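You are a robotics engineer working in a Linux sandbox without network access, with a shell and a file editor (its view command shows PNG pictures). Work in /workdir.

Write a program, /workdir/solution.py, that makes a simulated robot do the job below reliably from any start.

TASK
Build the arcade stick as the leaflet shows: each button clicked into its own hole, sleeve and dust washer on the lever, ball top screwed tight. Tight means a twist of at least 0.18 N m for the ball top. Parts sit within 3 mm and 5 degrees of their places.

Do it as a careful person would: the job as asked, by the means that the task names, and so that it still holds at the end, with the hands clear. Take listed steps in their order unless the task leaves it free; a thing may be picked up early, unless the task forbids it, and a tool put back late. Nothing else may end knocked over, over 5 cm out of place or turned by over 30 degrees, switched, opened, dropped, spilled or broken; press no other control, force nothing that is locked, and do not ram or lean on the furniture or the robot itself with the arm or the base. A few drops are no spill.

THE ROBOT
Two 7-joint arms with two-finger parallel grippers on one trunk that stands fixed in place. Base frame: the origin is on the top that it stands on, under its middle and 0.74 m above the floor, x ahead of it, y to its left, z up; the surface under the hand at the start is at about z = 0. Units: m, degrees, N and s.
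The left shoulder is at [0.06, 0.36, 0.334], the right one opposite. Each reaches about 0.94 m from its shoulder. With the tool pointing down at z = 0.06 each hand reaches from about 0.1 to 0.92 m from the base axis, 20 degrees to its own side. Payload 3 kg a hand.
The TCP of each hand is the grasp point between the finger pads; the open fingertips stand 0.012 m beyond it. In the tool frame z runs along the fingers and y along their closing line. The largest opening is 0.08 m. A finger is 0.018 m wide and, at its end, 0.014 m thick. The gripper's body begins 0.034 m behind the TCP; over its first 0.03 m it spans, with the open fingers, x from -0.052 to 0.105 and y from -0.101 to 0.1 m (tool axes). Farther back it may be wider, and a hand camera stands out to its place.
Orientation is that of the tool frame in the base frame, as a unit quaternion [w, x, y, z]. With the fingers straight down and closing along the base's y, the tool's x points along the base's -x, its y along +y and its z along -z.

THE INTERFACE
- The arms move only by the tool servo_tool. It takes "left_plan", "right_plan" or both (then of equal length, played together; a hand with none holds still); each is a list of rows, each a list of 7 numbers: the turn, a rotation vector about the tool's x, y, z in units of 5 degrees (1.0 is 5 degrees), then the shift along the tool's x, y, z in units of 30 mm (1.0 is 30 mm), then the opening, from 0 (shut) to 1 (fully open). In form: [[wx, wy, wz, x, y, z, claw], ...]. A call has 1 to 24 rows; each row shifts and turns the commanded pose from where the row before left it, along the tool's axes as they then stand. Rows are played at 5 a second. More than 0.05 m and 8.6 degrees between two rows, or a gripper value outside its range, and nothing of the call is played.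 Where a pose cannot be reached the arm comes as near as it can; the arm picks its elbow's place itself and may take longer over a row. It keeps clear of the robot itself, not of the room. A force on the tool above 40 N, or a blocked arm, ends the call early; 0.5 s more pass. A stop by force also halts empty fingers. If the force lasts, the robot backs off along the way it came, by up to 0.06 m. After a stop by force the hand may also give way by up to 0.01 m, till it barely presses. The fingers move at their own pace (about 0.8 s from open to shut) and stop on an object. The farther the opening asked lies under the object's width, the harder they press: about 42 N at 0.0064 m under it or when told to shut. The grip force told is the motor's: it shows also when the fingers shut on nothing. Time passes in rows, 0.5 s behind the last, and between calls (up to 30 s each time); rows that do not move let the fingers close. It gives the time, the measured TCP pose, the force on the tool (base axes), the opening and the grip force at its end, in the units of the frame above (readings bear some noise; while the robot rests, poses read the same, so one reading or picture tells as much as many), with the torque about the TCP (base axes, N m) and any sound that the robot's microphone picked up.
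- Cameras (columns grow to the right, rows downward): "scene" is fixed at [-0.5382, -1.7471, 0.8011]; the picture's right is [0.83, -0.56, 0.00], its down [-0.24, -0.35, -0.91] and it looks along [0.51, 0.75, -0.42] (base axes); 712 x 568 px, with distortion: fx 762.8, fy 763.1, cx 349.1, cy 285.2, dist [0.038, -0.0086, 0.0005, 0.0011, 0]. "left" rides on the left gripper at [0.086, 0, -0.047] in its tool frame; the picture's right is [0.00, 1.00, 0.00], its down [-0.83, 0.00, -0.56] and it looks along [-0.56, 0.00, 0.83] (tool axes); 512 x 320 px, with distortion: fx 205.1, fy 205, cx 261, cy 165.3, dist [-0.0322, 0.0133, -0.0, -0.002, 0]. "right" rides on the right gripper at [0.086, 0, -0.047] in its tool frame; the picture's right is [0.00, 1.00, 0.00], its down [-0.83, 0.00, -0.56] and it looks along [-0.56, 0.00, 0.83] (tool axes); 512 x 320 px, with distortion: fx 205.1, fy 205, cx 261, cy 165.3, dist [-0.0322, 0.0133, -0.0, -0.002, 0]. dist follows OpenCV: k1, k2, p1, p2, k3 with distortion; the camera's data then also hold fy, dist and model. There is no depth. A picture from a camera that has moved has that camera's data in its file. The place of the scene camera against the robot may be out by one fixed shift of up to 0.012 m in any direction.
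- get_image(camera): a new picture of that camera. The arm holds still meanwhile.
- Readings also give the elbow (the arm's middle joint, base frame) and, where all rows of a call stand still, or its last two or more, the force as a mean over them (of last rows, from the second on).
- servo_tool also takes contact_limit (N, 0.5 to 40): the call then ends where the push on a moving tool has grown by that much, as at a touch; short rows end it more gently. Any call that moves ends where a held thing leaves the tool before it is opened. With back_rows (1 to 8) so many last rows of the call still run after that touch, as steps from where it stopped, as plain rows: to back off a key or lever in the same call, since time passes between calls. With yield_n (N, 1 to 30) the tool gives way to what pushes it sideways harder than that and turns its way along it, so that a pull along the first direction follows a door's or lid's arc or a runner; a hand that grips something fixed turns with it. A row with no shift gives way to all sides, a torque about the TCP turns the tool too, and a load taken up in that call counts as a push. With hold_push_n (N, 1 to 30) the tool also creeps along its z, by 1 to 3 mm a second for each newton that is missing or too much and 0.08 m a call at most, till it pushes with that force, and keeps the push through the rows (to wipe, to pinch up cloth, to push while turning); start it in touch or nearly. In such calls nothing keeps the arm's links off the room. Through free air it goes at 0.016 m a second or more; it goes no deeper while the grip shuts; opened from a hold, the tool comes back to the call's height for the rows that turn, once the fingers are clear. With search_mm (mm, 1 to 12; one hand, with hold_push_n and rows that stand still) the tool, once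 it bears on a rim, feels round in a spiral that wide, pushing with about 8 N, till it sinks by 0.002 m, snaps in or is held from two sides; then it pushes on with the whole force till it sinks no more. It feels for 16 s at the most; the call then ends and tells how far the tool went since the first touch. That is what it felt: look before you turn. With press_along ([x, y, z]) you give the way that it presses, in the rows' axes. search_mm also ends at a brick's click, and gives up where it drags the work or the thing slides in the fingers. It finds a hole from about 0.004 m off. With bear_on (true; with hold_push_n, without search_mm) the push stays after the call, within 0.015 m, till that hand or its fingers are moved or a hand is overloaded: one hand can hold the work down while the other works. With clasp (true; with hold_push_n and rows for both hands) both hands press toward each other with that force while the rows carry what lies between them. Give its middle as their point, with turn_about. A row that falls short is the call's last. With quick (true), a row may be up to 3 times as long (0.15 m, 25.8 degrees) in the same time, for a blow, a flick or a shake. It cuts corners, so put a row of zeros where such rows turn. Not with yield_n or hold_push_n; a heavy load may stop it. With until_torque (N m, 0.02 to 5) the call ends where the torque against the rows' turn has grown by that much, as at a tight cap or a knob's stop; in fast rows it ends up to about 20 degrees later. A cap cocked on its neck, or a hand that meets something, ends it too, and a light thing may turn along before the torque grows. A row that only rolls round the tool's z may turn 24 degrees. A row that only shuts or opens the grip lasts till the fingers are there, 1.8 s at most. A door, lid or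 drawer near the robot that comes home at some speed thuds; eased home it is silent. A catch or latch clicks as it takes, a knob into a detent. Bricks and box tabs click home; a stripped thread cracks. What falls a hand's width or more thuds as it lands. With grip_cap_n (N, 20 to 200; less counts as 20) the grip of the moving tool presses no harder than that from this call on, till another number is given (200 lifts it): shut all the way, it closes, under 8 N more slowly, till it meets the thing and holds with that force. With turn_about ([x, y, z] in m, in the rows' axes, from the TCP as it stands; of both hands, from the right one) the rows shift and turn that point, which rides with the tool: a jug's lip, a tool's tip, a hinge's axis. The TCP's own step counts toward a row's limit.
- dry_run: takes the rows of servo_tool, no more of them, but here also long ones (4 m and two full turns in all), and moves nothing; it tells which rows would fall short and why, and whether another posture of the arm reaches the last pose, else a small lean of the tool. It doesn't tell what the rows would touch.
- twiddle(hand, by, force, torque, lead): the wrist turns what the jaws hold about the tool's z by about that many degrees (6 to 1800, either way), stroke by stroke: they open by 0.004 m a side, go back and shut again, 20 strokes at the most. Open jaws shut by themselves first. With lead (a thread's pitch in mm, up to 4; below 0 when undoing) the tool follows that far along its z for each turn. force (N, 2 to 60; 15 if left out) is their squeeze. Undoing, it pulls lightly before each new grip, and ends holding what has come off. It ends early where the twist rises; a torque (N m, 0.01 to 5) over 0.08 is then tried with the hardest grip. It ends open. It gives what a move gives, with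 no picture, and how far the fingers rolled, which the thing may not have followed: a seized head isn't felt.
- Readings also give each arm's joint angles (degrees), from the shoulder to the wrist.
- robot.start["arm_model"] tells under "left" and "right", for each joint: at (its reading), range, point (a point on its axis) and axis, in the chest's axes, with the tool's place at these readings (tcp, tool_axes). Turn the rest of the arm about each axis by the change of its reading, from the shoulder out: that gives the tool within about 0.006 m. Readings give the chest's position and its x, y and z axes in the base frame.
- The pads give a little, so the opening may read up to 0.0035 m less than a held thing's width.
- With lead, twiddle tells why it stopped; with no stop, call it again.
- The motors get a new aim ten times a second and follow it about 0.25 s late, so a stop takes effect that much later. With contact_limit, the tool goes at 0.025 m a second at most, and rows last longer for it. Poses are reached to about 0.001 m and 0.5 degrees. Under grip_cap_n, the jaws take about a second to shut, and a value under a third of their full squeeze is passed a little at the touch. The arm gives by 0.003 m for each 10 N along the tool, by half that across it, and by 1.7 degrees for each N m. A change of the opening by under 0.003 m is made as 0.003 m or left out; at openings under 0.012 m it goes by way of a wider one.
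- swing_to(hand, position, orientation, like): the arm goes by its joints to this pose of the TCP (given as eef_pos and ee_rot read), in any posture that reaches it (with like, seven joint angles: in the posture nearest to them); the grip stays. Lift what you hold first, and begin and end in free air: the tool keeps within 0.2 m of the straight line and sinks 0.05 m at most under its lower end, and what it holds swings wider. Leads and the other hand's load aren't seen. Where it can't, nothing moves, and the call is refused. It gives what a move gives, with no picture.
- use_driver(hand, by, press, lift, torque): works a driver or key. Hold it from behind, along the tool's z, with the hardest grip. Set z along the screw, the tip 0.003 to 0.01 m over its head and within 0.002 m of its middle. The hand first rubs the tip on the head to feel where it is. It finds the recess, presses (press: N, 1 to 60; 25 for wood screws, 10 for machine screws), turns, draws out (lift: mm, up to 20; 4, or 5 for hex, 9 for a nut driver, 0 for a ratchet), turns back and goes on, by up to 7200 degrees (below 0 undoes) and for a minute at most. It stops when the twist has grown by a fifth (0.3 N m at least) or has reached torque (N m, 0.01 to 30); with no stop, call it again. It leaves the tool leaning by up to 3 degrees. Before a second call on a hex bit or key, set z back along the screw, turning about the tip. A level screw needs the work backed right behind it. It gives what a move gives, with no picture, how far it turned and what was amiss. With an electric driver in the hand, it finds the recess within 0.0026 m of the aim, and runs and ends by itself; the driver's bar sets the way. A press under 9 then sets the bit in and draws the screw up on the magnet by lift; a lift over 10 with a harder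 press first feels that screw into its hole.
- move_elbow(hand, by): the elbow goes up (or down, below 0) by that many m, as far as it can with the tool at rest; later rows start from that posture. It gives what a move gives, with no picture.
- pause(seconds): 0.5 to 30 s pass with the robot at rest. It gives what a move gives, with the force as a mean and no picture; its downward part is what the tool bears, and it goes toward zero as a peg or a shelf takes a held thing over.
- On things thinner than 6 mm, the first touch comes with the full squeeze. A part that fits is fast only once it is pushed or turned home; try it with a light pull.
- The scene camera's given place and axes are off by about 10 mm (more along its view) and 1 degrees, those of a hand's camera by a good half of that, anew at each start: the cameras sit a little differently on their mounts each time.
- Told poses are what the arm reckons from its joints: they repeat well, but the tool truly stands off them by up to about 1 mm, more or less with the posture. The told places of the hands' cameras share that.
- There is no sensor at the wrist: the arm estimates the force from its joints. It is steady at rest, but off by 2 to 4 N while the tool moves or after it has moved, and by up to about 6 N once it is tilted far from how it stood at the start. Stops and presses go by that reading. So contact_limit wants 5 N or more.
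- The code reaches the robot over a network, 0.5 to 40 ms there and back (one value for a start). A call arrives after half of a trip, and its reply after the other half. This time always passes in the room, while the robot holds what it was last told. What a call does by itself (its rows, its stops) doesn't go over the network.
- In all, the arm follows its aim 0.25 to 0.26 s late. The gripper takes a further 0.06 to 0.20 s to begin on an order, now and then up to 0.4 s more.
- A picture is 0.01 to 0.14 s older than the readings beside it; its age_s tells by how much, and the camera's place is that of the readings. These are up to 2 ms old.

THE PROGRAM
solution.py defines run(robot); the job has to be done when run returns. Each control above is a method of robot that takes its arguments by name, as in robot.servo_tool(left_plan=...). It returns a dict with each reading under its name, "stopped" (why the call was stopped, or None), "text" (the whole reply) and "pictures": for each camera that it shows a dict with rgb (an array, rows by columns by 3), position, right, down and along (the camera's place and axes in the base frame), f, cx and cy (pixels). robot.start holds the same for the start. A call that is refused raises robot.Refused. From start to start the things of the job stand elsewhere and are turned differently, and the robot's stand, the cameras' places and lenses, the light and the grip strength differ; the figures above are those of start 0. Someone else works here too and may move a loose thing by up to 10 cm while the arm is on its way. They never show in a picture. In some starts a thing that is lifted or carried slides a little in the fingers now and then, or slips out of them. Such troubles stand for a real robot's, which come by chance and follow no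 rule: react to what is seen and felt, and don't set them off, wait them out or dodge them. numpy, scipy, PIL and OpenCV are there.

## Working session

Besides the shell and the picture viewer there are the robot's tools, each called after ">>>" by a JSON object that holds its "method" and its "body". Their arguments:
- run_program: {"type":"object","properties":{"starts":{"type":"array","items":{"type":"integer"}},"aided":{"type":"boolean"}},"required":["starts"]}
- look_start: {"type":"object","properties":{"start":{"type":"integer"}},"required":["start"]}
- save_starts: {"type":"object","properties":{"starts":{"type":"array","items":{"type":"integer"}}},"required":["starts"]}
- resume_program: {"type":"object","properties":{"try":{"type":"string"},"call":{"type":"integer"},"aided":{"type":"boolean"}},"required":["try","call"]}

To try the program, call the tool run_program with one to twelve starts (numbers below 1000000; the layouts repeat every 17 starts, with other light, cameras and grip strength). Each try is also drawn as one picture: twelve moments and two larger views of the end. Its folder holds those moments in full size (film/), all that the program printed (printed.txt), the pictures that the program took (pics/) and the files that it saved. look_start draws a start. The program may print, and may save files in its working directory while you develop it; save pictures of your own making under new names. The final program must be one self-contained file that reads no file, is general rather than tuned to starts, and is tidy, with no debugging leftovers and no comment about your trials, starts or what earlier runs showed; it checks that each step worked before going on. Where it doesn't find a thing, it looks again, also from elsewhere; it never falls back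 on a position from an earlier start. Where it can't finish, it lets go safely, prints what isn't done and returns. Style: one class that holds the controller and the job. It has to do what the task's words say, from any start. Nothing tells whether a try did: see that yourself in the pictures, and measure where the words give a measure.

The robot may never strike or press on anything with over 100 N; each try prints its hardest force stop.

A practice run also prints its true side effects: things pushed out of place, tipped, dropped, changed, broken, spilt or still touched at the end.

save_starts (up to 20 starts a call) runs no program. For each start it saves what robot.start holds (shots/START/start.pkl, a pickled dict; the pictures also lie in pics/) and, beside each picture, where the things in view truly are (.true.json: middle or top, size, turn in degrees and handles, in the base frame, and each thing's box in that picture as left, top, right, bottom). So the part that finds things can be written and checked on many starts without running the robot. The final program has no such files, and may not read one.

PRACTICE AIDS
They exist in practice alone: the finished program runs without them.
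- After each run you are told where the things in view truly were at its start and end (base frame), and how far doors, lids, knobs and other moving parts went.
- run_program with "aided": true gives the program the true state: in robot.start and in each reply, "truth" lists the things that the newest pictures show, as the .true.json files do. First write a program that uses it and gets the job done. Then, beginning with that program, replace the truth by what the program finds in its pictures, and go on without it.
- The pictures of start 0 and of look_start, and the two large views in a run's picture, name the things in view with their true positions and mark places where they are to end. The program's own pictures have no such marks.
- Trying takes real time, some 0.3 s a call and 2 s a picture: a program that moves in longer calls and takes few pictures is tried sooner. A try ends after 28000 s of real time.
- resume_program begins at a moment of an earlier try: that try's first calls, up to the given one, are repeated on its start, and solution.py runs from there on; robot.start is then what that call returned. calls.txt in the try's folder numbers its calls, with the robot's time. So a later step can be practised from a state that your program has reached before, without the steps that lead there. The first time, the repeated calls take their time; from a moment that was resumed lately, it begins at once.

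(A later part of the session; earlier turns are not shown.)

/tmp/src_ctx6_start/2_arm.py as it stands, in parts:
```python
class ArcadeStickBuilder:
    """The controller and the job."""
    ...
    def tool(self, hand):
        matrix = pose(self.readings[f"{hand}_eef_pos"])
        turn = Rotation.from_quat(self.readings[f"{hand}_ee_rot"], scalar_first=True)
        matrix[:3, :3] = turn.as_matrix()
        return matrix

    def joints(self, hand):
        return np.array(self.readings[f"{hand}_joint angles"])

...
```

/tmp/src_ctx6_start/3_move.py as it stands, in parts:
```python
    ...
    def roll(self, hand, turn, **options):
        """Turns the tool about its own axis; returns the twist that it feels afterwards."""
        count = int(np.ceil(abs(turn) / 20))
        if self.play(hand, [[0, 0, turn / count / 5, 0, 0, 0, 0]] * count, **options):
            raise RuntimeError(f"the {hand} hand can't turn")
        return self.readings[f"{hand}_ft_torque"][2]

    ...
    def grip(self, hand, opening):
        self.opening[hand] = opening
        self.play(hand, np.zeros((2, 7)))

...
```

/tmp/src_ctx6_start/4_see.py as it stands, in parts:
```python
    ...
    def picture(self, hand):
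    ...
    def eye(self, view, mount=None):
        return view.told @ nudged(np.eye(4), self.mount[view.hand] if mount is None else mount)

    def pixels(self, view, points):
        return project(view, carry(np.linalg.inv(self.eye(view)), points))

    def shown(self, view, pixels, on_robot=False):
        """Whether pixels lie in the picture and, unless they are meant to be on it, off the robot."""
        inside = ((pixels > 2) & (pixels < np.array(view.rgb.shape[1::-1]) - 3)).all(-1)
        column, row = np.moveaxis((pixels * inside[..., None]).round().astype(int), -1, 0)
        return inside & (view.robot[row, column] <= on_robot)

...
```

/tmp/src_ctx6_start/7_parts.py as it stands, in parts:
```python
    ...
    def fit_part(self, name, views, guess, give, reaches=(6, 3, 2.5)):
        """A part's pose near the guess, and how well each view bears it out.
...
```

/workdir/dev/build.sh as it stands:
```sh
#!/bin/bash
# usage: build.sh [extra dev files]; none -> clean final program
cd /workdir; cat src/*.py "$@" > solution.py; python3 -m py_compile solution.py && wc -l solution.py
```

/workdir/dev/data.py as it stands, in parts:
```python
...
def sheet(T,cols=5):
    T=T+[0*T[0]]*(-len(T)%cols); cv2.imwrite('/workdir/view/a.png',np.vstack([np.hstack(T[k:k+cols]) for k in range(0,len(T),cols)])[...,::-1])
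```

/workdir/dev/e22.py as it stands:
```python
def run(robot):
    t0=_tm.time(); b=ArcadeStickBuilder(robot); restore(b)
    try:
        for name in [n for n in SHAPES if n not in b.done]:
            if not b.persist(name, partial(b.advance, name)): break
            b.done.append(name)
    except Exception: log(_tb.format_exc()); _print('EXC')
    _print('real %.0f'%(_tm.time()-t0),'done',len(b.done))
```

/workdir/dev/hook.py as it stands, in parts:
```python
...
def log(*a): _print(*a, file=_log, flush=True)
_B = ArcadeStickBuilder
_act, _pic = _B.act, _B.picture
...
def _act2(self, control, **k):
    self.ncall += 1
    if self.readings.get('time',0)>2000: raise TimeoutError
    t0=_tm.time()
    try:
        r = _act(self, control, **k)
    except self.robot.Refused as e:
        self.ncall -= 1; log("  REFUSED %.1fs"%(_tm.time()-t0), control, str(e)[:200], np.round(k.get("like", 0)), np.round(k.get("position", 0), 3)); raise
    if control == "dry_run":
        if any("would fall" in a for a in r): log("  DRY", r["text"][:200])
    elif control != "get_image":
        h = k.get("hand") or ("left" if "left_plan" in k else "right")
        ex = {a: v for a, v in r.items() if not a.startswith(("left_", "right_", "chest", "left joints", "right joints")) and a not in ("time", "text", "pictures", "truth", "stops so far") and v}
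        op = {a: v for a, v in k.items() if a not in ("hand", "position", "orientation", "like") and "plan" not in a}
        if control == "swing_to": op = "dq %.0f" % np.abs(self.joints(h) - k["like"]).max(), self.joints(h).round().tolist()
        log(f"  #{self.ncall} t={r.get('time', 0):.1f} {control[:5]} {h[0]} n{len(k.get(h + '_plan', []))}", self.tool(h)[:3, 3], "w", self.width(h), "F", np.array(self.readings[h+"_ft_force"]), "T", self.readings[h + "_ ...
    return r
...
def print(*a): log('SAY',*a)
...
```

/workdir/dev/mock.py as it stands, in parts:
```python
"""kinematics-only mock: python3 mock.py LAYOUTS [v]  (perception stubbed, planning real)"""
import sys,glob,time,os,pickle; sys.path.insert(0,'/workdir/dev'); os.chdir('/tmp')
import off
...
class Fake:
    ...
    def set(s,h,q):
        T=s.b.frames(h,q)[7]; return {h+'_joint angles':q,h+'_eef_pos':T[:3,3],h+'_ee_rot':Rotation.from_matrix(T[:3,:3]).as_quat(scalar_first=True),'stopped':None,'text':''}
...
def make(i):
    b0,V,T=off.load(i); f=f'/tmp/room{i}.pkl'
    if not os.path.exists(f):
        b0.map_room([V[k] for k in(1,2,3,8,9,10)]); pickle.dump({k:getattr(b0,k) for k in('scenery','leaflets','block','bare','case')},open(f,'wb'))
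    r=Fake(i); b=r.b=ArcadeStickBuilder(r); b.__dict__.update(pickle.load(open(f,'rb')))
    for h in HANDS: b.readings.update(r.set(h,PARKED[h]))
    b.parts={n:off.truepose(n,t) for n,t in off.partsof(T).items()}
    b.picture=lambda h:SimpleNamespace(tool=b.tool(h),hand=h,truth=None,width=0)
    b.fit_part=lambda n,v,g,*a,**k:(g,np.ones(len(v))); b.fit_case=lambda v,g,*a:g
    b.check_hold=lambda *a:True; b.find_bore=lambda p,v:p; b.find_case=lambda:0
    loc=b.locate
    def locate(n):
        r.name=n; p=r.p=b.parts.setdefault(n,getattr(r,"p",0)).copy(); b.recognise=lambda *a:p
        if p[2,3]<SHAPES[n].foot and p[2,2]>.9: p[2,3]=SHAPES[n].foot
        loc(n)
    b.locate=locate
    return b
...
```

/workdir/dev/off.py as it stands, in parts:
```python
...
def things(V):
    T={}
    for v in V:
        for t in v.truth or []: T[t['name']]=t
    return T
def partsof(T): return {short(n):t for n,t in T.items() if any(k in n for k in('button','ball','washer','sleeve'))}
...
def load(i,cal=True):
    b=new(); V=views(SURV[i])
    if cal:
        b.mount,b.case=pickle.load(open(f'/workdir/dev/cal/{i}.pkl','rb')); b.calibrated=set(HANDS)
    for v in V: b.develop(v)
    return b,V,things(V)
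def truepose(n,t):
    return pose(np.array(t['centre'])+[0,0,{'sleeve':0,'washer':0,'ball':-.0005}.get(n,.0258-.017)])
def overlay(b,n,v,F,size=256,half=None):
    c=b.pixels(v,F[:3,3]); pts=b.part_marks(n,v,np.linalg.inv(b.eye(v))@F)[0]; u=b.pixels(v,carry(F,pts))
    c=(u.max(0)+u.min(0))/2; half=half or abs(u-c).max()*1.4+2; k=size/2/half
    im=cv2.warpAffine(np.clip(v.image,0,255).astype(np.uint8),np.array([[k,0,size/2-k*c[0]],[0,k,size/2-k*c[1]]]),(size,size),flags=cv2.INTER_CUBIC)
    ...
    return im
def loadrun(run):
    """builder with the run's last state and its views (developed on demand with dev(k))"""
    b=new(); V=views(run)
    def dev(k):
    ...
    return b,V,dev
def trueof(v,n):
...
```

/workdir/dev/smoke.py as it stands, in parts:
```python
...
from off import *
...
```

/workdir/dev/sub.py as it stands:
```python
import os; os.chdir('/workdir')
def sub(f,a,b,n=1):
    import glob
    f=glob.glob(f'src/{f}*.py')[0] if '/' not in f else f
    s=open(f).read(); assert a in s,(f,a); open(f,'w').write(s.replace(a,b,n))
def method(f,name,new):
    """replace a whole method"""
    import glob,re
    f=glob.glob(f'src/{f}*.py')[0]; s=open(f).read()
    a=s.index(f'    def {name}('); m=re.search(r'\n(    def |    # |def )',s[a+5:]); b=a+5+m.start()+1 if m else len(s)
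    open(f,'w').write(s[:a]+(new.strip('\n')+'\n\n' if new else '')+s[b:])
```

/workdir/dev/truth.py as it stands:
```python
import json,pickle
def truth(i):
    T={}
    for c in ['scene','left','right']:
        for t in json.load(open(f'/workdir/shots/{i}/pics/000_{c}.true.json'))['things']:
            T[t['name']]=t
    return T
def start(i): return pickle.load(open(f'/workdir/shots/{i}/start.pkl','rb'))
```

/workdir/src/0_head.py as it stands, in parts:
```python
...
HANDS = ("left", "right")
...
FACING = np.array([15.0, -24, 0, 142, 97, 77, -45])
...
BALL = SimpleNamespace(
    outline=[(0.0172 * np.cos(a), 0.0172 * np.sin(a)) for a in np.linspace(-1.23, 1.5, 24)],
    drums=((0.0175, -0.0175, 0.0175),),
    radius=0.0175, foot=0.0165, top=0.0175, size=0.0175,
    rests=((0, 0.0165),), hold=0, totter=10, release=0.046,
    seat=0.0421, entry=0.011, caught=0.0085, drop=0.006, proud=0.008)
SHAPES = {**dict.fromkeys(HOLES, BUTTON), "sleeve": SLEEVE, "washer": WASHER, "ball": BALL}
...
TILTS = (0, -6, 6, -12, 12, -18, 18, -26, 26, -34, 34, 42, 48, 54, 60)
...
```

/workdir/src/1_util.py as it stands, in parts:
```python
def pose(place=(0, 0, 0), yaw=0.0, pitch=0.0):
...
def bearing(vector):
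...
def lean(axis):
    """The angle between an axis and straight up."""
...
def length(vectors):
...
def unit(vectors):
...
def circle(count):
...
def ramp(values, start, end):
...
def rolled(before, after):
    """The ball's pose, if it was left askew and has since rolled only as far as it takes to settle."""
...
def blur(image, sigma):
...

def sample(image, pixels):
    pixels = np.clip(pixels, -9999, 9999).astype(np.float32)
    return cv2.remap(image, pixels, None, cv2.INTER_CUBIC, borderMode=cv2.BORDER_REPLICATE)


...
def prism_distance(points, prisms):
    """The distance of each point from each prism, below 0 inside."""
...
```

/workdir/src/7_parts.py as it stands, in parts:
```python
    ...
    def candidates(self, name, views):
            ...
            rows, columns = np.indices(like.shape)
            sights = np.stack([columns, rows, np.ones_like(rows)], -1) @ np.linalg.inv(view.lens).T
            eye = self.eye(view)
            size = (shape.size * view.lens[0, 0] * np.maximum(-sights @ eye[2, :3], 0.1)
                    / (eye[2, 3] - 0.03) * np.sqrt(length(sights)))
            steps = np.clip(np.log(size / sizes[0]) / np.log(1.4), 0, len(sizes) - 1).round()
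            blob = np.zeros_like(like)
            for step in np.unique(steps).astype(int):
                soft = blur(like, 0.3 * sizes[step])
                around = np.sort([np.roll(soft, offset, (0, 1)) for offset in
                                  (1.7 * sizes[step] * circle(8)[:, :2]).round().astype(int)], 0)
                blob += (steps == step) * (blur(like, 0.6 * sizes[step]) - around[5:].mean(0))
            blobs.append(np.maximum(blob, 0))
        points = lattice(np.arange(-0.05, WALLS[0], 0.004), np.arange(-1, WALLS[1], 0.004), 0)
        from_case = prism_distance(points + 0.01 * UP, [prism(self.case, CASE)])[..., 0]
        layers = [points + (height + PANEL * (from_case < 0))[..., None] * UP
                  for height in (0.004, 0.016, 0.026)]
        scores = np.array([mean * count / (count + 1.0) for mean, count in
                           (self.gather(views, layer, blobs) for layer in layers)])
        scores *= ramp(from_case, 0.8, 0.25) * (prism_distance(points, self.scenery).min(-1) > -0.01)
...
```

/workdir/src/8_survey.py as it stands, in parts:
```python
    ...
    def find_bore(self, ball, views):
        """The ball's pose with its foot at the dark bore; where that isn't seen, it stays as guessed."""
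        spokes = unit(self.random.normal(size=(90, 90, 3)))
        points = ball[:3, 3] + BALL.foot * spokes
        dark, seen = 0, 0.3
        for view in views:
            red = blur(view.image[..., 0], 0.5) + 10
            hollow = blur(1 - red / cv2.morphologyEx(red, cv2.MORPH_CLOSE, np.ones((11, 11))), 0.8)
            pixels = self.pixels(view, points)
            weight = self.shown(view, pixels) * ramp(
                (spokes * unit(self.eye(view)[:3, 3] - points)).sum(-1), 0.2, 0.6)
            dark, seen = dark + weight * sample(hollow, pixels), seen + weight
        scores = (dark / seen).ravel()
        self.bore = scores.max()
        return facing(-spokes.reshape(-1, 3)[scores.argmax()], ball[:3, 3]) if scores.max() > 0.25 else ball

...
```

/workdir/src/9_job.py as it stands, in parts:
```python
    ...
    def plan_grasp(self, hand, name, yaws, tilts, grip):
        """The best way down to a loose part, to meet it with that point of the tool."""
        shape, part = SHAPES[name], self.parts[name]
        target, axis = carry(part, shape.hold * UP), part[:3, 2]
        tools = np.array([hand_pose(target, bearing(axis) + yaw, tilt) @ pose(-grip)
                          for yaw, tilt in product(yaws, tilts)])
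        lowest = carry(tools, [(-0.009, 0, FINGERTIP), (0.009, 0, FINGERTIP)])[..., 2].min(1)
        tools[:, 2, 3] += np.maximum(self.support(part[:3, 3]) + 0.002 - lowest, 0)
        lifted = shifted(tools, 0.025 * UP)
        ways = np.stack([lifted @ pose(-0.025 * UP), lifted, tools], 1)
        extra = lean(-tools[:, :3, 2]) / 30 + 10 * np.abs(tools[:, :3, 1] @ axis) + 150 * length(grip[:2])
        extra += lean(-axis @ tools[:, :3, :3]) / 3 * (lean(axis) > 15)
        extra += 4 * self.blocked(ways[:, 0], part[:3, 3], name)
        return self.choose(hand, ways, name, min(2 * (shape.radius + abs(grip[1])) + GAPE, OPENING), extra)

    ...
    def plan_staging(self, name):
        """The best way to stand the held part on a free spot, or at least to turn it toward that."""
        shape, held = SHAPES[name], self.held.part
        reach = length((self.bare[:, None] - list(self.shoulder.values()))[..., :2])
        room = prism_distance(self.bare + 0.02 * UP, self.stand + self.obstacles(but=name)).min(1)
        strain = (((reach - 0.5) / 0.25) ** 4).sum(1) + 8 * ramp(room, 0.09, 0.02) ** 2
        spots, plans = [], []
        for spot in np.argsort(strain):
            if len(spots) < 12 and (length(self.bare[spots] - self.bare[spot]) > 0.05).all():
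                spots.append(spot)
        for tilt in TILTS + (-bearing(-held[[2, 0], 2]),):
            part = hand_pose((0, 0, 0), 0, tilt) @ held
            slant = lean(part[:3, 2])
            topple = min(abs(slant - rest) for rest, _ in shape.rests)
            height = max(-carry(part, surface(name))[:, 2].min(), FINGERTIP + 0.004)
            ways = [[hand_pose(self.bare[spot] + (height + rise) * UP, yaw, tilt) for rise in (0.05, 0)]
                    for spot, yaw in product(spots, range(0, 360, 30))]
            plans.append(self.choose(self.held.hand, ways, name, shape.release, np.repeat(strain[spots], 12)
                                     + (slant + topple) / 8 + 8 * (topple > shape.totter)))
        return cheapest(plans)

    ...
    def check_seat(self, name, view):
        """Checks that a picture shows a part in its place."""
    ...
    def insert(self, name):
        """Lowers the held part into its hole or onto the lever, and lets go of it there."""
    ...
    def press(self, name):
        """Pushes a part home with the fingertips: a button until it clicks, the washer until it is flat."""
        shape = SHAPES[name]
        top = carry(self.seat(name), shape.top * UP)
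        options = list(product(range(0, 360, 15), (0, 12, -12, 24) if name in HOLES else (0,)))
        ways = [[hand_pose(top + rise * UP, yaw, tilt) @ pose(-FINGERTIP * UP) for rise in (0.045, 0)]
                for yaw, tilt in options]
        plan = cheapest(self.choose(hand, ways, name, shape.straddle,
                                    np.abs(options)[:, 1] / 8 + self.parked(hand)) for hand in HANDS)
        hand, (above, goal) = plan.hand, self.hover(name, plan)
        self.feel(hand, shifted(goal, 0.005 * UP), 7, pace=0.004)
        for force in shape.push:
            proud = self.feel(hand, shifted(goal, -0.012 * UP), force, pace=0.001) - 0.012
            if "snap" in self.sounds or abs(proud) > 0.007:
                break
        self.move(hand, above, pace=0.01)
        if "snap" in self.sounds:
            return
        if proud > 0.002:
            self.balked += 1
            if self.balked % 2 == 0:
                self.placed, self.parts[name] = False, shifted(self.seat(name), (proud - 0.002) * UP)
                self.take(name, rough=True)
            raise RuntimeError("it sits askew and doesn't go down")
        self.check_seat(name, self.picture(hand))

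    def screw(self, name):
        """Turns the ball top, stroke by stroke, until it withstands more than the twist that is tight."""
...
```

```bash
cd /workdir && grep -h "^find_bore" runs/02*/log.txt | grep -v "0.50[0-9]\]" | sed 's/.*s\] \([0-9.]\{4\}\).* tilt \([0-9]*\) .*/\2 \1/' | sort -n | tr '\n' ';'; grep -n "limit" runs/029_start208/log.txt | grep -v "contact_limit" | cut -c1-330; cat > dev/t_tmp.py <<'EOF'
from data import *
b,V,dev=loadrun('029_start208')
ks=[k for k,v in enumerate(V) if k>44 and v.tag.endswith('locate')][:5]+[1,2,3,42,43]
T=[]
for k in ks:
    v=dev(k); F=trueof(v,'ball'); T.append(overlay(b,'ball',v,F,200))
sheet(T)
EOF
python3 dev/t_tmp.py
```

```text
0 0.07;0 0.10;0 0.10;0 0.11;0 0.13;0 0.13;0 0.14;0 0.16;0 0.17;0 0.18;0 0.23;38 0.09;38 0.13;38 0.16;38 0.17;39 0.12;62 0.11;62 0.11;62 0.14;62 0.14;62 0.14;62 0.15;62 0.15;62 0.16;62 0.16;62 0.17;62 0.17;62 0.27;62 0.46;86 0.28;86 0.51;93 0.38;105 0.24;105 0.27;105 0.30;105 0.30;105 0.31;105 0.35;105 0.40;111 0.37;112 0.29;112 0.48;160 0.58;
```

View /workdir/view/a.png

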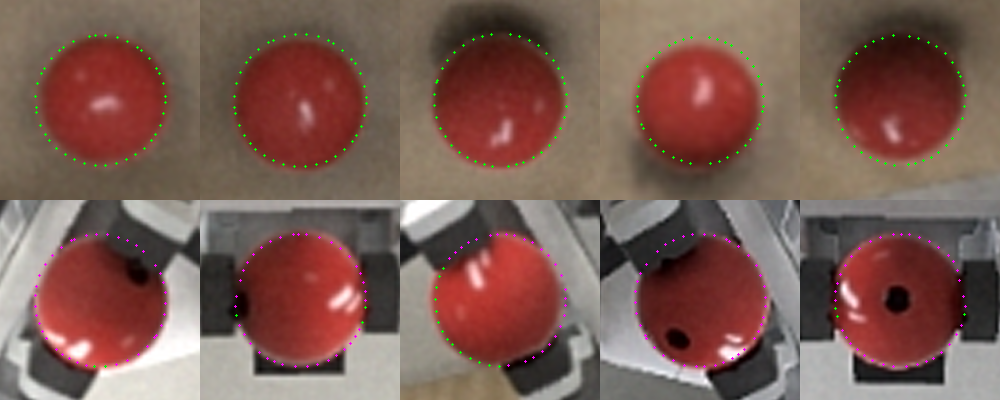

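```bash
cd /workdir && cat > dev/t_bore.py <<'EOF'
from data import *
import gc
f='/tmp/bore.pkl'
if not os.path.exists(f):
  S=[]
  for run in sorted(os.listdir('/workdir/runs')):
    if run<'022' or not os.path.exists(f'/workdir/runs/{run}/log.txt'): continue
    L=open(f'/workdir/runs/{run}/log.txt').read().split('\n')
    if not any(l.startswith('find_bore') for l in L): continue
    b,V,dev=loadrun(run); last=0
    for l in L:
        m=re.search(r'PIC (\d+)',l)
        if m: last=int(m[1])
        if l.startswith('find_bore') and 'tilt' in l:
            n=3 if 'inspect' in V[last].tag else 5
            W=[dev(k) for k in range(last-n+1,last+1)]; t=partsof(things(W))['ball']; F=b.fit_part('ball',W,truepose('ball',t),[.004]*3)[0]
            sp=unit(np.random.default_rng(0).normal(size=(90,90,3))); P=F[:3,3]+BALL.foot*sp
            S.append((run,n,t['tilt'],sp,[(v.image[...,0].astype(np.float32),b.pixels(v,P),(b.shown(v,b.pixels(v,P),n==3)),(sp*unit(b.eye(v)[:3,3]-P)).sum(-1)) for v in W])); gc.collect()
  pickle.dump(S,open(f,'wb'))
S=pickle.load(open(f,'rb'))
def old(red): return blur(1 - red / cv2.morphologyEx(red, cv2.MORPH_CLOSE, np.ones((11, 11))), 0.8)
def ring(r,k):
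    return lambda red: blur(1-red/np.sort([np.roll(red,o,(0,1)) for o in (r*circle(8)[:,:2]).round().astype(int)],0)[k],.8).clip(0)
for nm,fn in (('old',old),('5,1',ring(5,1)),('5,2',ring(5,2)),('5,3',ring(5,3)),('6,2',ring(6,2))):
  for lo,hi,z in ((.2,.6,.3),(.3,.8,.3)):
    o=[]
    for run,n,tilt,sp,W in S:
        d,s=0,z
        for red,px,sh,c in W:
            w=sh*ramp(c,lo,hi); d=d+w*sample(fn(blur(red,.5)+10),px); s=s+w
        sc=(d/s).ravel(); l=lean(-sp.reshape(-1,3)[sc.argmax()]); o.append((n,tilt,sc.max(),abs(l-tilt)<10))
    print(nm,lo,hi,'wrong',np.sort([x[2] for x in o if not x[3]])[-4:],'table',np.sort([x[2] for x in o if x[3] and x[1]>80 and x[0]==5])[:5],'air',np.sort([x[2] for x in o if x[0]==3 and x[3]]))
EOF
python3 dev/t_bore.py
```

```text
old 0.2 0.6 wrong [0.17 0.18 0.19 0.24] table [0.23 0.26 0.26 0.31 0.32] air [0.48 0.51 0.59 0.61 0.68 0.7 ]
old 0.3 0.8 wrong [0.17 0.21 0.23 0.28] table [0.19 0.19 0.3  0.3  0.33] air [0.49 0.52 0.6  0.62 0.68 0.69]
5,1 0.2 0.6 wrong [0.04 0.07 0.1  0.18] table [0.1  0.14 0.14 0.19 0.21] air [0.35 0.38 0.55 0.56 0.63 0.66]
5,1 0.3 0.8 wrong [0.03 0.05 0.09 0.16] table [0.07 0.09 0.1  0.19 0.19] air [0.35 0.46 0.56 0.58 0.64 0.66]
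5,2 0.2 0.6 wrong [0.08 0.11 0.13 0.14] table [0.15 0.15 0.17 0.22 0.22] air [0.37 0.41 0.56 0.58 0.66 0.66]
5,2 0.3 0.8 wrong [0.09 0.11 0.12 0.19] table [0.1  0.12 0.12 0.21 0.22] air [0.37 0.48 0.57 0.59 0.65 0.66]
5,3 0.2 0.6 wrong [0.15 0.16 0.17 0.25] table [0.17 0.17 0.22 0.27 0.28] air [0.43 0.44 0.57 0.59 0.67 0.68]
5,3 0.3 0.8 wrong [0.14 0.14 0.16 0.22] table [0.11 0.14 0.16 0.24 0.26] air [0.42 0.49 0.58 0.6  0.67 0.67]
6,2 0.2 0.6 wrong [0.12 0.14 0.15 0.23] table [0.16 0.16 0.18 0.22 0.26] air [0.38 0.41 0.56 0.59 0.66 0.67]
6,2 0.3 0.8 wrong [0.09 0.11 0.12 0.2 ] table [0.11 0.12 0.12 0.21 0.22] air [0.37 0.48 0.57 0.6  0.66 0.67]
```

```bash
cd /workdir && cat >> dev/t_bore.py <<'EOF'
    if (nm,lo)==('5,1',.2): keep=sorted((x[1],round(float(x[2]),2),int(x[3])) for x in o if x[0]==5)
print(*keep)
EOF
python3 dev/t_bore.py | tail -1
```

```text
(0, 0.0, 0) (0, 0.0, 0) (0, 0.01, 0) (0, 0.01, 0) (0, 0.01, 0) (0, 0.01, 0) (0, 0.01, 0) (0, 0.02, 0) (0, 0.02, 0) (0, 0.04, 0) (0, 0.1, 0) (38, 0.0, 0) (38, 0.01, 0) (38, 0.02, 0) (38, 0.03, 0) (39, 0.0, 0) (62, 0.0, 0) (62, 0.01, 0) (62, 0.01, 0) (62, 0.01, 0) (62, 0.02, 0) (62, 0.02, 0) (62, 0.03, 0) (62, 0.03, 0) (62, 0.03, 0) (62, 0.03, 1) (62, 0.07, 0) (62, 0.08, 1) (62, 0.32, 1) (86, 0.14, 1) (86, 0.42, 1) (93, 0.25, 1) (105, 0.1, 1) (105, 0.14, 1) (105, 0.18, 0) (105, 0.21, 1) (105, 0.24, 1) (105, 0.31, 1) (105, 0.35, 1) (111, 0.24, 1) (112, 0.19, 1) (112, 0.42, 1) (160, 0.56, 1)
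```

```bash
cd /workdir && cat > /tmp/ed.py <<'EOF'
import sys; sys.path.insert(0,'/workdir/dev')
from sub import *
sub('1','''def sample(image''','''def surroundings(image, radius):
    """For each pixel, the values of eight pixels on a circle round it, in rising order."""
    return np.sort([np.roll(image, offset, (0, 1)) for offset in (radius * circle(8)[:, :2]).round().astype(int)], 0)


def sample(image''')
sub('7','''                soft = blur(like, 0.3 * sizes[step])
                around = np.sort([np.roll(soft, offset, (0, 1)) for offset in
                                  (1.7 * sizes[step] * circle(8)[:, :2]).round().astype(int)], 0)
''','''                around = surroundings(blur(like, 0.3 * sizes[step]), 1.7 * sizes[step])
''')
sub('8',"blur(1 - red / cv2.morphologyEx(red, cv2.MORPH_CLOSE, np.ones((11, 11))), 0.8)","blur(1 - red / surroundings(red, 5)[1], 0.8).clip(0)")
sub('8',"if scores.max() > 0.25 else ball","if scores.max() > 0.12 else ball")
EOF
python3 /tmp/ed.py; cat > dev/t_tmp.py <<'EOF'
from data import *
b,V,dev=loadrun('029_start208')
ch=ArcadeStickBuilder.choose
def choose(h,ways,n,o,e):
    p=ch(b,h,ways,n,o,e); print('  tilt %.0f min extra %.1f cost %.1f'%(np.degrees(np.arcsin(p.way[-1][2,0])),e.min(),p.cost),p.way[-1][:2,3]); b.sp=np.array(ways)[::12,1,:2,3]; b.e=e[::12]-e.min(); return p
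b.choose=choose
for k in (23,36):
    st=pickle.loads(V[k-1].state); v=dev(k-1)
    for h in HANDS: b.readings[h+'_joint angles']=v.joints[h]
    b.held.part=pose((0,0,.004),0,180+26); b.plan_staging('ball'); print(np.c_[b.sp,b.e],len(b.bare)); break
EOF
python3 dev/t_tmp.py; sed -n 121,156p runs/029_start208/log.txt | cut -c1-200
```

```text
  tilt -0 min extra 14.7 cost 16.0 [ 0.14 -0.01]
  tilt -6 min extra 13.2 cost 15.8 [0.14 0.05]
  tilt 6 min extra 16.2 cost 17.1 [ 0.14 -0.01]
  tilt -12 min extra 11.7 cost 14.4 [0.14 0.05]
  tilt 12 min extra 17.7 cost 18.9 [ 0.14 -0.07]
  tilt -18 min extra 2.2 cost 5.5 [ 0.38 -0.34]
  tilt 18 min extra 19.2 cost 20.2 [ 0.14 -0.07]
  tilt -26 min extra 0.2 cost 3.9 [ 0.38 -0.34]
  tilt 26 min extra 21.2 cost 21.8 [ 0.14 -0.01]
  tilt -34 min extra 2.2 cost inf [ 0.14 -0.01]
  tilt 34 min extra 23.2 cost 24.9 [ 0.14 -0.01]
  tilt 42 min extra 25.2 cost 28.0 [ 0.32 -0.34]
  tilt 48 min extra 26.7 cost 31.9 [ 0.14 -0.07]
  tilt 54 min extra 28.2 cost 36.5 [ 0.32 -0.34]
  tilt 60 min extra 29.7 cost inf [ 0.14 -0.01]
  tilt -26 min extra 0.2 cost 3.9 [ 0.38 -0.34]
[[ 0.14 -0.01  0.  ]
 [ 0.14 -0.07  0.25]
 [ 0.38 -0.34  1.46]
 [ 0.32 -0.34  1.63]
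 [ 0.14  0.05  2.07]
 [ 0.41  0.11  2.37]
 [ 0.29 -0.4   3.05]
 [ 0.35  0.08  3.07]
 [ 0.2  -0.07  3.64]
 [ 0.56 -0.31  3.84]
 [ 0.2  -0.01  3.98]
 [ 0.53 -0.37  4.55]] 200
plan_taking [3.6s] right rough roll 0 21.7 yaw 40 tilt 12 [ 66.   8.   9. 156.  13.  27.  24.]
  #97 t=859.8 servo r n2 [ 0.3627 -0.5343  0.5486] w 0.0465 F [1.4 0.  1.3] T [0.06, 0.21, 0.03]  
  #98 t=863.8 swing l n0 [0.4093 0.3606 0.5488] w 0.0462 F [-2.3 -0.3  1. ] T [-0.11, -0.48, 0.19] ('dq 0', [-0.0, -35.0, 0.0, 120.0, 0.0, 95.0, 0.0]) 
route [0.1s] 3
  #99 t=865.1 swing r n0 [ 0.4138 -0.4799  0.6032] w 0.0465 F [-1.4 -0.8  0.3] T [0.08, -0.3, 0.01] ('dq 0', [-19.0, -27.0, 0.0, 106.0, 1.0, 102.0, -28.0]) 
  #100 t=868.0 swing r n0 [ 0.1632 -0.0242  0.2452] w 0.0465 F [-0.8 -0.1  2.4] T [0.08, -0.11, -0.03] ('dq 1', [62.0, -22.0, 8.0, 153.0, 10.0, 59.0, 24.0]) 
  #101 t=869.6 swing r n0 [ 0.1443 -0.0069  0.0699] w 0.0465 F [0.8 0.5 1.8] T [0.02, -0.01, 0.24] ('dq 4', [62.0, 8.0, 12.0, 156.0, 11.0, 27.0, 24.0]) 
  #103 PIC 19 right /_inst2/persist/advance/take
fit_part [0.0s] ball 1 [ 0.139  -0.0101  0.017 ] d [-0.7  0.4  0.5] lean 41 met [0.92] TRUE [0.139, -0.01, 0.018] tilt 38 yaw 98.0 z [-0.007, 0.042]
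  #104 t=873.0 servo r n14 [ 0.1397 -0.0093  0.0203] w 0.0465 F [-0.7 -0.8  1.1] T [0.03, -0.03, 0.18] {'contact_limit': 9} 
  #105 t=873.7 servo r n1 [ 0.1396 -0.0093  0.0203] w 0.0465 F [-1.  -0.6  1.6] T [0.0, -0.06, 0.16]  
  #106 t=875.0 servo r n2 [ 0.1396 -0.0093  0.0202] w 0.033 F [-1.1 -0.6  1.6] T [0.0, -0.07, 0.16]  
  #107 t=877.1 servo r n8 [ 0.1438 -0.0062  0.0702] w 0.033 F [-1.6  1.1  1.1] T [-0.18, -0.17, -0.1]  
  #108 t=880.4 swing r n0 [ 0.4498 -0.0694  0.5068] w 0.033 F [-3.4 -1.2  1.5] T [-0.06, 0.58, -0.38] ('dq 0', [15.0, -24.0, -0.0, 142.0, 97.0, 77.0, -45.0]) 
  #109 t=885.0 swing l n0 [0.4499 0.0691 0.5067] w 0.0462 F [0.2 0.5 0. ] T [-0.05, 0.05, -0.01] ('dq 1', [16.0, -24.0, -1.0, 142.0, 96.0, 77.0, -165.0]) 
  #110 PIC 20 left persist/advance/inspect_ball
  #111 t=888.5 swing l n0 [0.4494 0.0689 0.5059] w 0.0462 F [1.5 0.5 0.7] T [-0.04, 0.19, -0.11] ('dq 2', [17.0, -24.0, -1.0, 142.0, 97.0, 76.0, -45.0]) 
  #112 PIC 21 left persist/advance/inspect_ball
  #113 t=892.1 swing l n0 [0.4498 0.0691 0.5058] w 0.0462 F [ 0.3 -0.1  0.8] T [-0.02, -0.03, -0.09] ('dq 0', [16.0, -24.0, -0.0, 142.0, 97.0, 77.0, 75.0]) 
  #114 PIC 22 left persist/advance/inspect_ball
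fit_part [0.1s] ball 3 [ 0.4503 -0.0665  0.5067] d [ 0.9 -1.1  0.7] lean 85 met [0.77 0.92 0.81] TRUE [0.449, -0.067, 0.506] tilt 58 yaw 58.0 z [0.478, 0.534]
find_bore [0.0s] 0.6799901259027503 [ 0.0608 -0.8726  0.4847] 61.00624598246862 TRUE [0.449, -0.067, 0.506] tilt 58 yaw 58.0 z [0.478, 0.534]
  #115 t=895.2 swing l n0 [0.4095 0.361  0.5491] w 0.0462 F [-0.3  0.1  0.5] T [-0.04, -0.19, 0.24] ('dq 1', [1.0, -35.0, -1.0, 120.0, -0.0, 95.0, 0.0]) 
  #116 t=899.6 swing r n0 [ 0.1392 -0.0097  0.071 ] w 0.033 F [-1.8 -0.4  2.1] T [0.22, -0.25, 0.06] ('dq 7', [60.0, 7.0, 15.0, 162.0, -9.0, 12.0, -127.0]) 
  #118 t=902.3 servo r n11 [ 0.1389 -0.0094  0.0277] w 0.033 F [-1.1 -0.2  0.1] T [0.12, 0.03, 0.03] {'contact_limit': 7} 
  #119 t=905.0 servo r n14 [ 0.1387 -0.0097  0.0208] w 0.033 F [-2.   1.   1.9] T [-0.13, -0.16, 0.13] {'contact_limit': 5} {'stopped': "stopped in row 11 (right hand): the force on the tool changed b
  #120 t=906.3 servo r n2 [ 0.1387 -0.0097  0.0207] w 0.0462 F [-2.1  1.   1.3] T [-0.13, -0.17, 0.13]  
  #121 t=907.8 servo r n5 [ 0.1391 -0.0099  0.0603] w 0.0462 F [-1.8 -0.9  0.2] T [0.14, -0.24, -0.07]  
  #122 t=912.5 swing r n0 [ 0.155  -0.0051  0.1437] w 0.0462 F [-1.5  0.3  0.7] T [-0.06, -0.17, 0.02] ('dq 1', [62.0, -6.0, 10.0, 157.0, 20.0, 38.0, 42.0]) 
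  #123 PIC 23 right inst2/persist/advance/locate
  #124 t=916.2 swing r n0 [ 0.1776 -0.0369  0.1841] w 0.0462 F [-2.   0.6  2.5] T [-0.14, -0.15, -0.07] ('dq 1', [67.0, -20.0, 3.0, 166.0, 5.0, 34.0, -79.0]) 
  #125 PIC 24 right inst2/persist/advance/locate
fit_part [0.0s] ball 2 [ 0.1396 -0.0109  0.0172] d [ 0.7 -1.3  0.7] lean 0 met [0.99 0.95] TRUE [0.14, -0.012, 0.018] tilt 38 yaw -98.0 z [-0.008, 0.043]
fit_part [0.0s] ball 2 [ 0.1397 -0.0108  0.0165] d [0.1 0.1 0. ] lean 0 met [0.99 0.91] TRUE [0.14, -0.012, 0.018] tilt 38 yaw -98.0 z [-0.008, 0.043]
recognise [0.4s] ball (array([ 0.1397, -0.0108,  0.0165]), array([0., 0., 1.])) TRUE [0.14, -0.012, 0.018] tilt 38 yaw -98.0 z [-0.008, 0.043]
  #126 t=919.4 swing r n0 [0.1629 0.0282 0.1362] w 0.0462 F [ 1.2 -0.5  2.2] T [0.24, -0.18, 0.01] ('dq 3', [67.0, 3.0, 7.0, 146.0, 5.0, 46.0, -169.0]) 
```

```bash
cd /workdir && cat > /tmp/ed.py <<'EOF'
import sys; sys.path.insert(0,'/workdir/dev')
from sub import *
sub('9','''        extra = lean(-tools[:, :3, 2]) / 30 + 10 * np.abs(tools[:, :3, 1] @ axis) + 150 * length(grip[:2])
        extra += lean(-axis @ tools[:, :3, :3]) / 3 * (lean(axis) > 15)
''','''        x, y, z = (axis @ tools[:, :3, :3]).T
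        extra = lean(-tools[:, :3, 2]) / 30 + 10 * np.abs(y) + 150 * length(grip[:2])
        extra += np.abs(bearing((-z, x)) - np.mean(TILTS)) / 3 * (lean(axis) > 15)
''')
sub('9','''        strain = (((reach - 0.5) / 0.25) ** 4).sum(1) + 8 * ramp(room, 0.09, 0.02) ** 2
''','''        strain = (((reach - 0.5) / 0.25) ** 4).sum(1) + 8 * ramp(room, 0.09, 0.02) ** 2
        strain += 5 * ramp(prism_distance(self.bare, self.stand).min(1), 0.2, 0.1)
''')
EOF
python3 /tmp/ed.py; grep -n "passed its limit" runs/029_start208/log.txt | cut -c1-300
cat runs/029_start208/printed.txt | tail -3
```

```text
real 841 done 9
```

```bash
cd /workdir && for r in runs/025*; do echo "## $r"; grep -n -B3 "passed its limit" $r/log.txt | grep -v SAY | sed 's/  */ /g; s/ T \[[^]]*\]//' | cut -c1-260; done; grep -c . runs/025_start208/calls.txt; grep -i "force" runs/025_start208/calls.txt | head -3 | cut -c1-200
```

```text
## runs/025_start204
481- #310 t=470.5 swing l n0 [ 0.1697 -0.0392 0.0661] w 0.0357 F [0.5 0. 1.2] ('dq 2', [70.0, 13.0, 4.0, 153.0, -4.0, 14.0, 18.0]) 
482- #312 t=473.2 servo l n11 [ 0.1703 -0.0399 0.0241] w 0.0357 F [-0.3 -0.6 1.3] {'contact_limit': 7} 
483- #313 t=477.0 servo l n16 [ 0.1702 -0.0401 0.0127] w 0.0357 F [-1.3 -0.1 4.8] {'contact_limit': 5} 
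484: #314 t=477.9 servo l n2 [ 0.1696 -0.0399 0.0127] w 0.0578 F [ 0.2 -1. 0.6] {'stopped': 'stopped in row 1 (left hand): the force on the tool passed its limit at 40 N (the readings are from after the stop); the commanded pose is now the measured one', 'stop
## runs/025_start208
390- #230 PIC 44 right /persist/advance/press/hover
391-fit_case [0.0s] [ 0.3299 -0.1083 0.0531] -86.73 d [-0.2 -0.2 0.1] TRUE [0.33, -0.109, 0.044] tilt 0 yaw -87.0 z [0.0, 0.088]
392- #231 t=330.0 servo r n10 [ 0.3092 -0.1149 0.0842] w 0.0 F [-1.8 -1.3 -0.1] {'contact_limit': 7} {'stopped': "stopped in row 10 (right hand): the force on the tool changed by as much as was asked; the commanded pose now lies on the row's line, as far along
393: #232 t=333.4 servo r n23 [ 0.3087 -0.1154 0.0739] w 0.0 F [-1.3 0.3 1. ] {'contact_limit': 18} {'stopped': 'stopped in row 15 (right hand): the force on the tool passed its limit at 40 N (the readings are from after the stop); the commanded pose is now th
--
517- #329 t=480.2 swing l n0 [ 0.14 -0.0702 0.0659] w 0.0342 F [0.9 0.9 1.2] ('dq 2', [80.0, 15.0, -0.0, 148.0, 1.0, 17.0, 79.0]) 
518- #331 t=483.0 servo l n11 [ 0.14 -0.0704 0.0244] w 0.0342 F [1.1 1.9 0.5] {'contact_limit': 7} 
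519- #332 t=486.7 servo l n16 [ 0.1399 -0.07 0.0123] w 0.0342 F [-0.3 2. 3.2] {'contact_limit': 5} 
520: #333 t=487.5 servo l n2 [ 0.1399 -0.0703 0.0126] w 0.0528 F [ 0.6 -0.4 -0.8] {'stopped': 'stopped in row 1 (left hand): the force on the tool passed its limit at 40 N (the readings are from after the stop); the commanded pose is now the measured one', 'st
## runs/025_start213
## runs/025_start214
142- #104 PIC 24 right /persist/advance/press/hover
143-fit_case [0.0s] [ 0.3677 -0.4027 0.0533] -88.93 d [-0. -0.1 0.2] TRUE [0.367, -0.403, 0.044] tilt 0 yaw -89.0 z [0.0, 0.088]
144- #105 t=154.5 servo r n10 [ 0.4025 -0.4538 0.08 ] w 0.0 F [ 0.7 -0.1 -0.9] {'contact_limit': 7} 
145: #106 t=157.3 servo r n18 [ 0.4027 -0.454 0.0735] w 0.0005 F [ 0.8 -0.3 -0.7] {'contact_limit': 18} {'stopped': 'stopped in row 12 (right hand): the force on the tool passed its limit at 40 N (the readings are from after the stop); the commanded pose is no
--
176- #131 PIC 29 right /persist/advance/press/hover
177-fit_case [0.0s] [ 0.3677 -0.4026 0.0531] -88.95 d [0.1 0.3 0.1] TRUE [0.367, -0.403, 0.044] tilt 0 yaw -89.0 z [0.0, 0.088]
178- #132 t=190.8 servo r n11 [ 0.3884 -0.4143 0.0783] w 0.0 F [ 0.1 0. -0.5] {'contact_limit': 7} 
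179: #133 t=193.1 servo r n17 [ 0.3878 -0.4141 0.0735] w 0.0051 F [ 0.5 0.2 -0.2] {'contact_limit': 18} {'stopped': 'stopped in row 10 (right hand): the force on the tool passed its limit at 40 N (the readings are from after the stop); the commanded pose is no
--
210- #158 PIC 34 right /persist/advance/press/hover
211-fit_case [0.0s] [ 0.3675 -0.4029 0.0531] -88.92 d [-0.3 -0. -0.2] TRUE [0.367, -0.403, 0.044] tilt 0 yaw -89.0 z [0.0, 0.088]
212- #159 t=227.3 servo r n10 [ 0.3585 -0.4901 0.0832] w 0.0 F [ 0.3 0.2 -1.2] {'contact_limit': 7} {'stopped': "stopped in row 10 (right hand): the force on the tool changed by as much as was asked; the commanded pose now lies on the row's line, as far along 
213: #160 t=230.7 servo r n22 [ 0.3588 -0.4901 0.0734] w 0.0 F [ 0.4 -0.6 -0.9] {'contact_limit': 18} {'stopped': 'stopped in row 15 (right hand): the force on the tool passed its limit at 40 N (the readings are from after the stop); the commanded pose is now 
--
253- #191 PIC 39 right /persist/advance/press/hover
254-fit_case [0.0s] [ 0.3677 -0.4026 0.0532] -88.95 d [0.1 0. 0.2] TRUE [0.367, -0.403, 0.044] tilt 0 yaw -89.0 z [0.0, 0.088]
255- #192 t=275.5 servo r n10 [ 0.3604 -0.4488 0.0797] w 0.0 F [-0.6 -0.2 -0.4] {'contact_limit': 7} 
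256: #193 t=278.5 servo r n18 [ 0.3601 -0.4486 0.0747] w 0.0 F [-2.6 1.4 0.1] {'contact_limit': 18} {'stopped': 'stopped in row 12 (right hand): the force on the tool passed its limit at 40 N (the readings are from after the stop); the commanded pose is now th
257: #194 t=279.1 servo r n5 [ 0.3613 -0.4493 0.0735] w 0.0 F [-1.6 0.5 7.8] {'stopped': 'stopped in row 1 (right hand): the force on the tool passed its limit at 40 N (the readings are from after the stop); the commanded pose is now the measured one', 'stoppe
## runs/025_start215
157- #101 PIC 24 right /persist/advance/press/hover
158-fit_case [0.0s] [ 0.3576 -0.4183 0.053 ] -86.94 d [-0.1 0. 0.2] TRUE [0.358, -0.418, 0.044] tilt 0 yaw -87.0 z [0.0, 0.088]
159- #102 t=151.3 servo r n11 [ 0.3943 -0.4681 0.079 ] w 0.0 F [1.3 0.5 1.6] {'contact_limit': 7} 
160: #103 t=154.1 servo r n18 [ 0.3944 -0.4682 0.0733] w 0.0 F [ 2. 0.4 -0.7] {'contact_limit': 18} {'stopped': 'stopped in row 12 (right hand): the force on the tool passed its limit at 40 N (the readings are from after the stop); the commanded pose is now th
--
191- #128 PIC 29 right /persist/advance/press/hover
192-fit_case [0.0s] [ 0.3576 -0.418 0.0526] -86.95 d [-0.5 0.1 -0.5] TRUE [0.358, -0.418, 0.044] tilt 0 yaw -87.0 z [0.0, 0.088]
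193- #129 t=187.6 servo r n11 [ 0.3786 -0.4292 0.0784] w 0.0 F [-0.6 -0.9 1.1] {'contact_limit': 7} 
194: #130 t=190.2 servo r n17 [ 0.3791 -0.4297 0.0733] w 0.0 F [-1. -0.1 1.9] {'contact_limit': 18} {'stopped': 'stopped in row 11 (right hand): the force on the tool passed its limit at 40 N (the readings are from after the stop); the commanded pose is now th
--
354- #252 PIC 49 right /persist/advance/press/hover
355-fit_case [0.0s] [ 0.3572 -0.418 0.0529] -86.96 d [-0. 0.1 -0.1] TRUE [0.358, -0.418, 0.044] tilt 0 yaw -87.0 z [0.0, 0.088]
356- #253 t=371.5 servo r n10 [ 0.3352 -0.425 0.0843] w 0.0 F [ 1.1 0.8 -0.1] {'contact_limit': 7} {'stopped': "stopped in row 10 (right hand): the force on the tool changed by as much as was asked; the commanded pose now lies on the row's line, as far along a
357: #254 t=374.9 servo r n23 [ 0.3363 -0.425 0.0732] w 0.01 F [-0.9 0.5 1.3] {'contact_limit': 18} {'stopped': 'stopped in row 15 (right hand): the force on the tool passed its limit at 40 N (the readings are from after the stop); the commanded pose is now th
--
437- #313 t=465.2 swing l n0 [ 0.2199 -0.0814 0.1146] w 0.037 F [ 0.7 -0.1 -0.7] ('dq 1', [64.0, 10.0, 6.0, 144.0, -2.0, 24.0, -19.0]) 
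438- #314 t=466.2 swing l n0 [ 0.1703 -0.0396 0.0657] w 0.037 F [0.6 1.6 1.7] ('dq 2', [68.0, 13.0, 6.0, 153.0, -5.0, 14.0, -12.0]) 
439- #316 t=468.9 servo l n11 [ 0.1698 -0.0402 0.0242] w 0.037 F [2. 1.4 2.8] {'contact_limit': 7} 
440: #317 t=472.7 servo l n16 [ 0.1699 -0.0406 0.0126] w 0.037 F [0. 2.2 1. ] {'contact_limit': 5} {'stopped': 'stopped in row 16 (left hand): the force on the tool passed its limit at 40 N (the readings are from after the stop); the commanded pose is now the 
## runs/025_start220
177- #96 PIC 24 right /persist/advance/press/hover
178-fit_case [0.0s] [ 0.3402 -0.3295 0.0535] -89.90 d [-0.4 0.2 -0.1] TRUE [0.34, -0.33, 0.044] tilt 0 yaw -90.0 z [0.0, 0.088]
179- #97 t=144.0 servo r n11 [ 0.3743 -0.3804 0.0789] w 0.0 F [-0.9 2.4 -1.1] {'contact_limit': 7} 
180: #98 t=146.5 servo r n17 [ 0.375 -0.3813 0.0738] w 0.0 F [-1.7 1.2 0.3] {'contact_limit': 18} {'stopped': 'stopped in row 10 (right hand): the force on the tool passed its limit at 40 N (the readings are from after the stop); the commanded pose is now the 
918
```

```bash
cd /workdir && cat > /tmp/ed.py <<'EOF'
import sys; sys.path.insert(0,'/workdir/dev')
from sub import *
sub('9','''            raise RuntimeError("it sits askew and doesn't go down")
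        self.check_seat(name, self.picture(hand))
''','''            raise RuntimeError("it sits askew and doesn't go down")
        if proud < -0.001:
            self.check_seat(name, self.picture(hand))
''')
EOF
python3 /tmp/ed.py; cat > dev/drop.py <<'EOF'
# dev only: lets go of each named part once on its way, to practise the recovery
_leg=_B.leg; _dropped=set(); _rng=np.random.default_rng()
_LIMIT[0]=4200
def _leg2(self,hand,goal,halvings=3):
    if self.held is not None and self.held.hand==hand and self.held.name not in _dropped and self.held.name in DROP and np.abs(goal-self.joints(hand))[:4].max()>12:
        _dropped.add(self.held.name); q=self.joints(hand)
        _leg(self,hand,q+(goal-q)*_rng.uniform(.1,1))
        self.grip(hand,.045); self.grip(hand,0); log('SAY DROP at',self.tool(hand)[:3,3])
        raise RuntimeError('dropped on purpose')
    _leg(self,hand,goal,halvings)
_B.leg=_leg2
DROP=set(SHAPES)
EOF
sed -i 's/>2000: raise/>_LIMIT[0]: raise/; s/^_B = ArcadeStickBuilder/_B = ArcadeStickBuilder; _LIMIT=[2200]/' dev/hook.py
python3 dev/smoke.py && python3 dev/mock.py 'range(17)' && dev/build.sh dev/hook.py dev/drop.py
```

```text
survey {'ball': 0.3, 'washer': 1.0, 'sleeve': 0.9, 'white': 0.5, 'orange': 0.7, 'blue': 1.2, 'yellow': 0.3, 'teal': 1.0, 'pink': 1.0}
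washer True ball True ok
0 | blue | taR 11.4 t54 r0 | seR 3.9 t54 r0 | taR 0.1 t-0 r0 | inR 2.3 t-0 r-0 | hoR 0.6 t-0 r0
1 | blue | taR 6.0 t42 r0 | seR 2.6 t42 r0 | taL 0.6 t-0 r0 | inL 1.8 t-0 r-0 | hoL 0.0 t-0 r0
1 | orange | taR 6.7 t48 r0 | seR 2.9 t48 r0 | taL 0.6 t-0 r0 | inL 1.9 t-0 r0 | hoL 0.0 t-0 r0
1 | white | taL 7.1 t-26 r0 | seL 2.9 t-26 r-0 | taL 0.4 t-0 r0 | inL 1.7 t-0 r-0 | hoL 0.0 t-0 r0
3 | sleeve | taRf 12.7 t-9 r0 | seR 2.5 t-9 r-0 | taR 0.3 t-0 r0 | inR 1.5 t-0 r0
9 | orange | taL 7.4 t-26 r-0 | seL 0.6 t-26 r-0 | taL 0.5 t-0 r0 | inL 1.8 t0 r-0 | hoL 0.2 t-0 r0
Traceback (most recent call last):
  File "/workdir/dev/mock.py", line 53, in <module>
    o=play(b,n)
  File "/workdir/dev/mock.py", line 46, in play
    if b.persist(n,partial(b.advance,n)): b.done.append(n)
       ~~~~~~~~~^^^^^^^^^^^^^^^^^^^^^^^^
  File "/workdir/solution.py", line 1596, in _inst2
    _print('real %.0f'%(_tm.time()-t0),'done',len(b.done))
    
  File "/workdir/solution.py", line 1506, in persist
    break
  File "/workdir/solution.py", line 1471, in advance
    def back_off(self):
                ^^^^^^^
  File "/workdir/solution.py", line 1131, in inspect_ball
    self.park(viewer)
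        ^^^^^^^^^^^^^
AttributeError: 'types.SimpleNamespace' object has no attribute 'robot'
```

```bash
cd /workdir && sed -i 's/truth=None,width=0)/truth=None,width=0,robot=np.zeros(1))/' dev/mock.py && python3 dev/mock.py 'range(10,17)' && dev/build.sh dev/hook.py dev/drop.py
```

```text
10 | ball | taL 6.3 t-26 r0 | seL 5.0 t-26 r-0 | taL 0.2 t-0 r0 | inL 1.2 t-0 r-0 | hoL 1.2 t-0 r-0
11 | orange | taR 12.0 t60 r0 | seR 5.1 t54 r0 | taR 2.5 t-0 r0 | inR 3.3 t6 r0 | hoR 1.0 t-0 r0
11 | ball | taL 5.0 t-18 r0 | seL 3.5 t-18 r0 | taL 0.1 t-0 r0 | inL 1.2 t-0 r-0 | hoL 1.2 t-0 r-0
16 | orange | taRf 14.3 t-9 r0 | seR 3.7 t-9 r0 | taL 1.2 t-0 r0 | inL 2.2 t-0 r0 | hoL 0.4 t-0 r0
13.752864599227905
1614 solution.py
```

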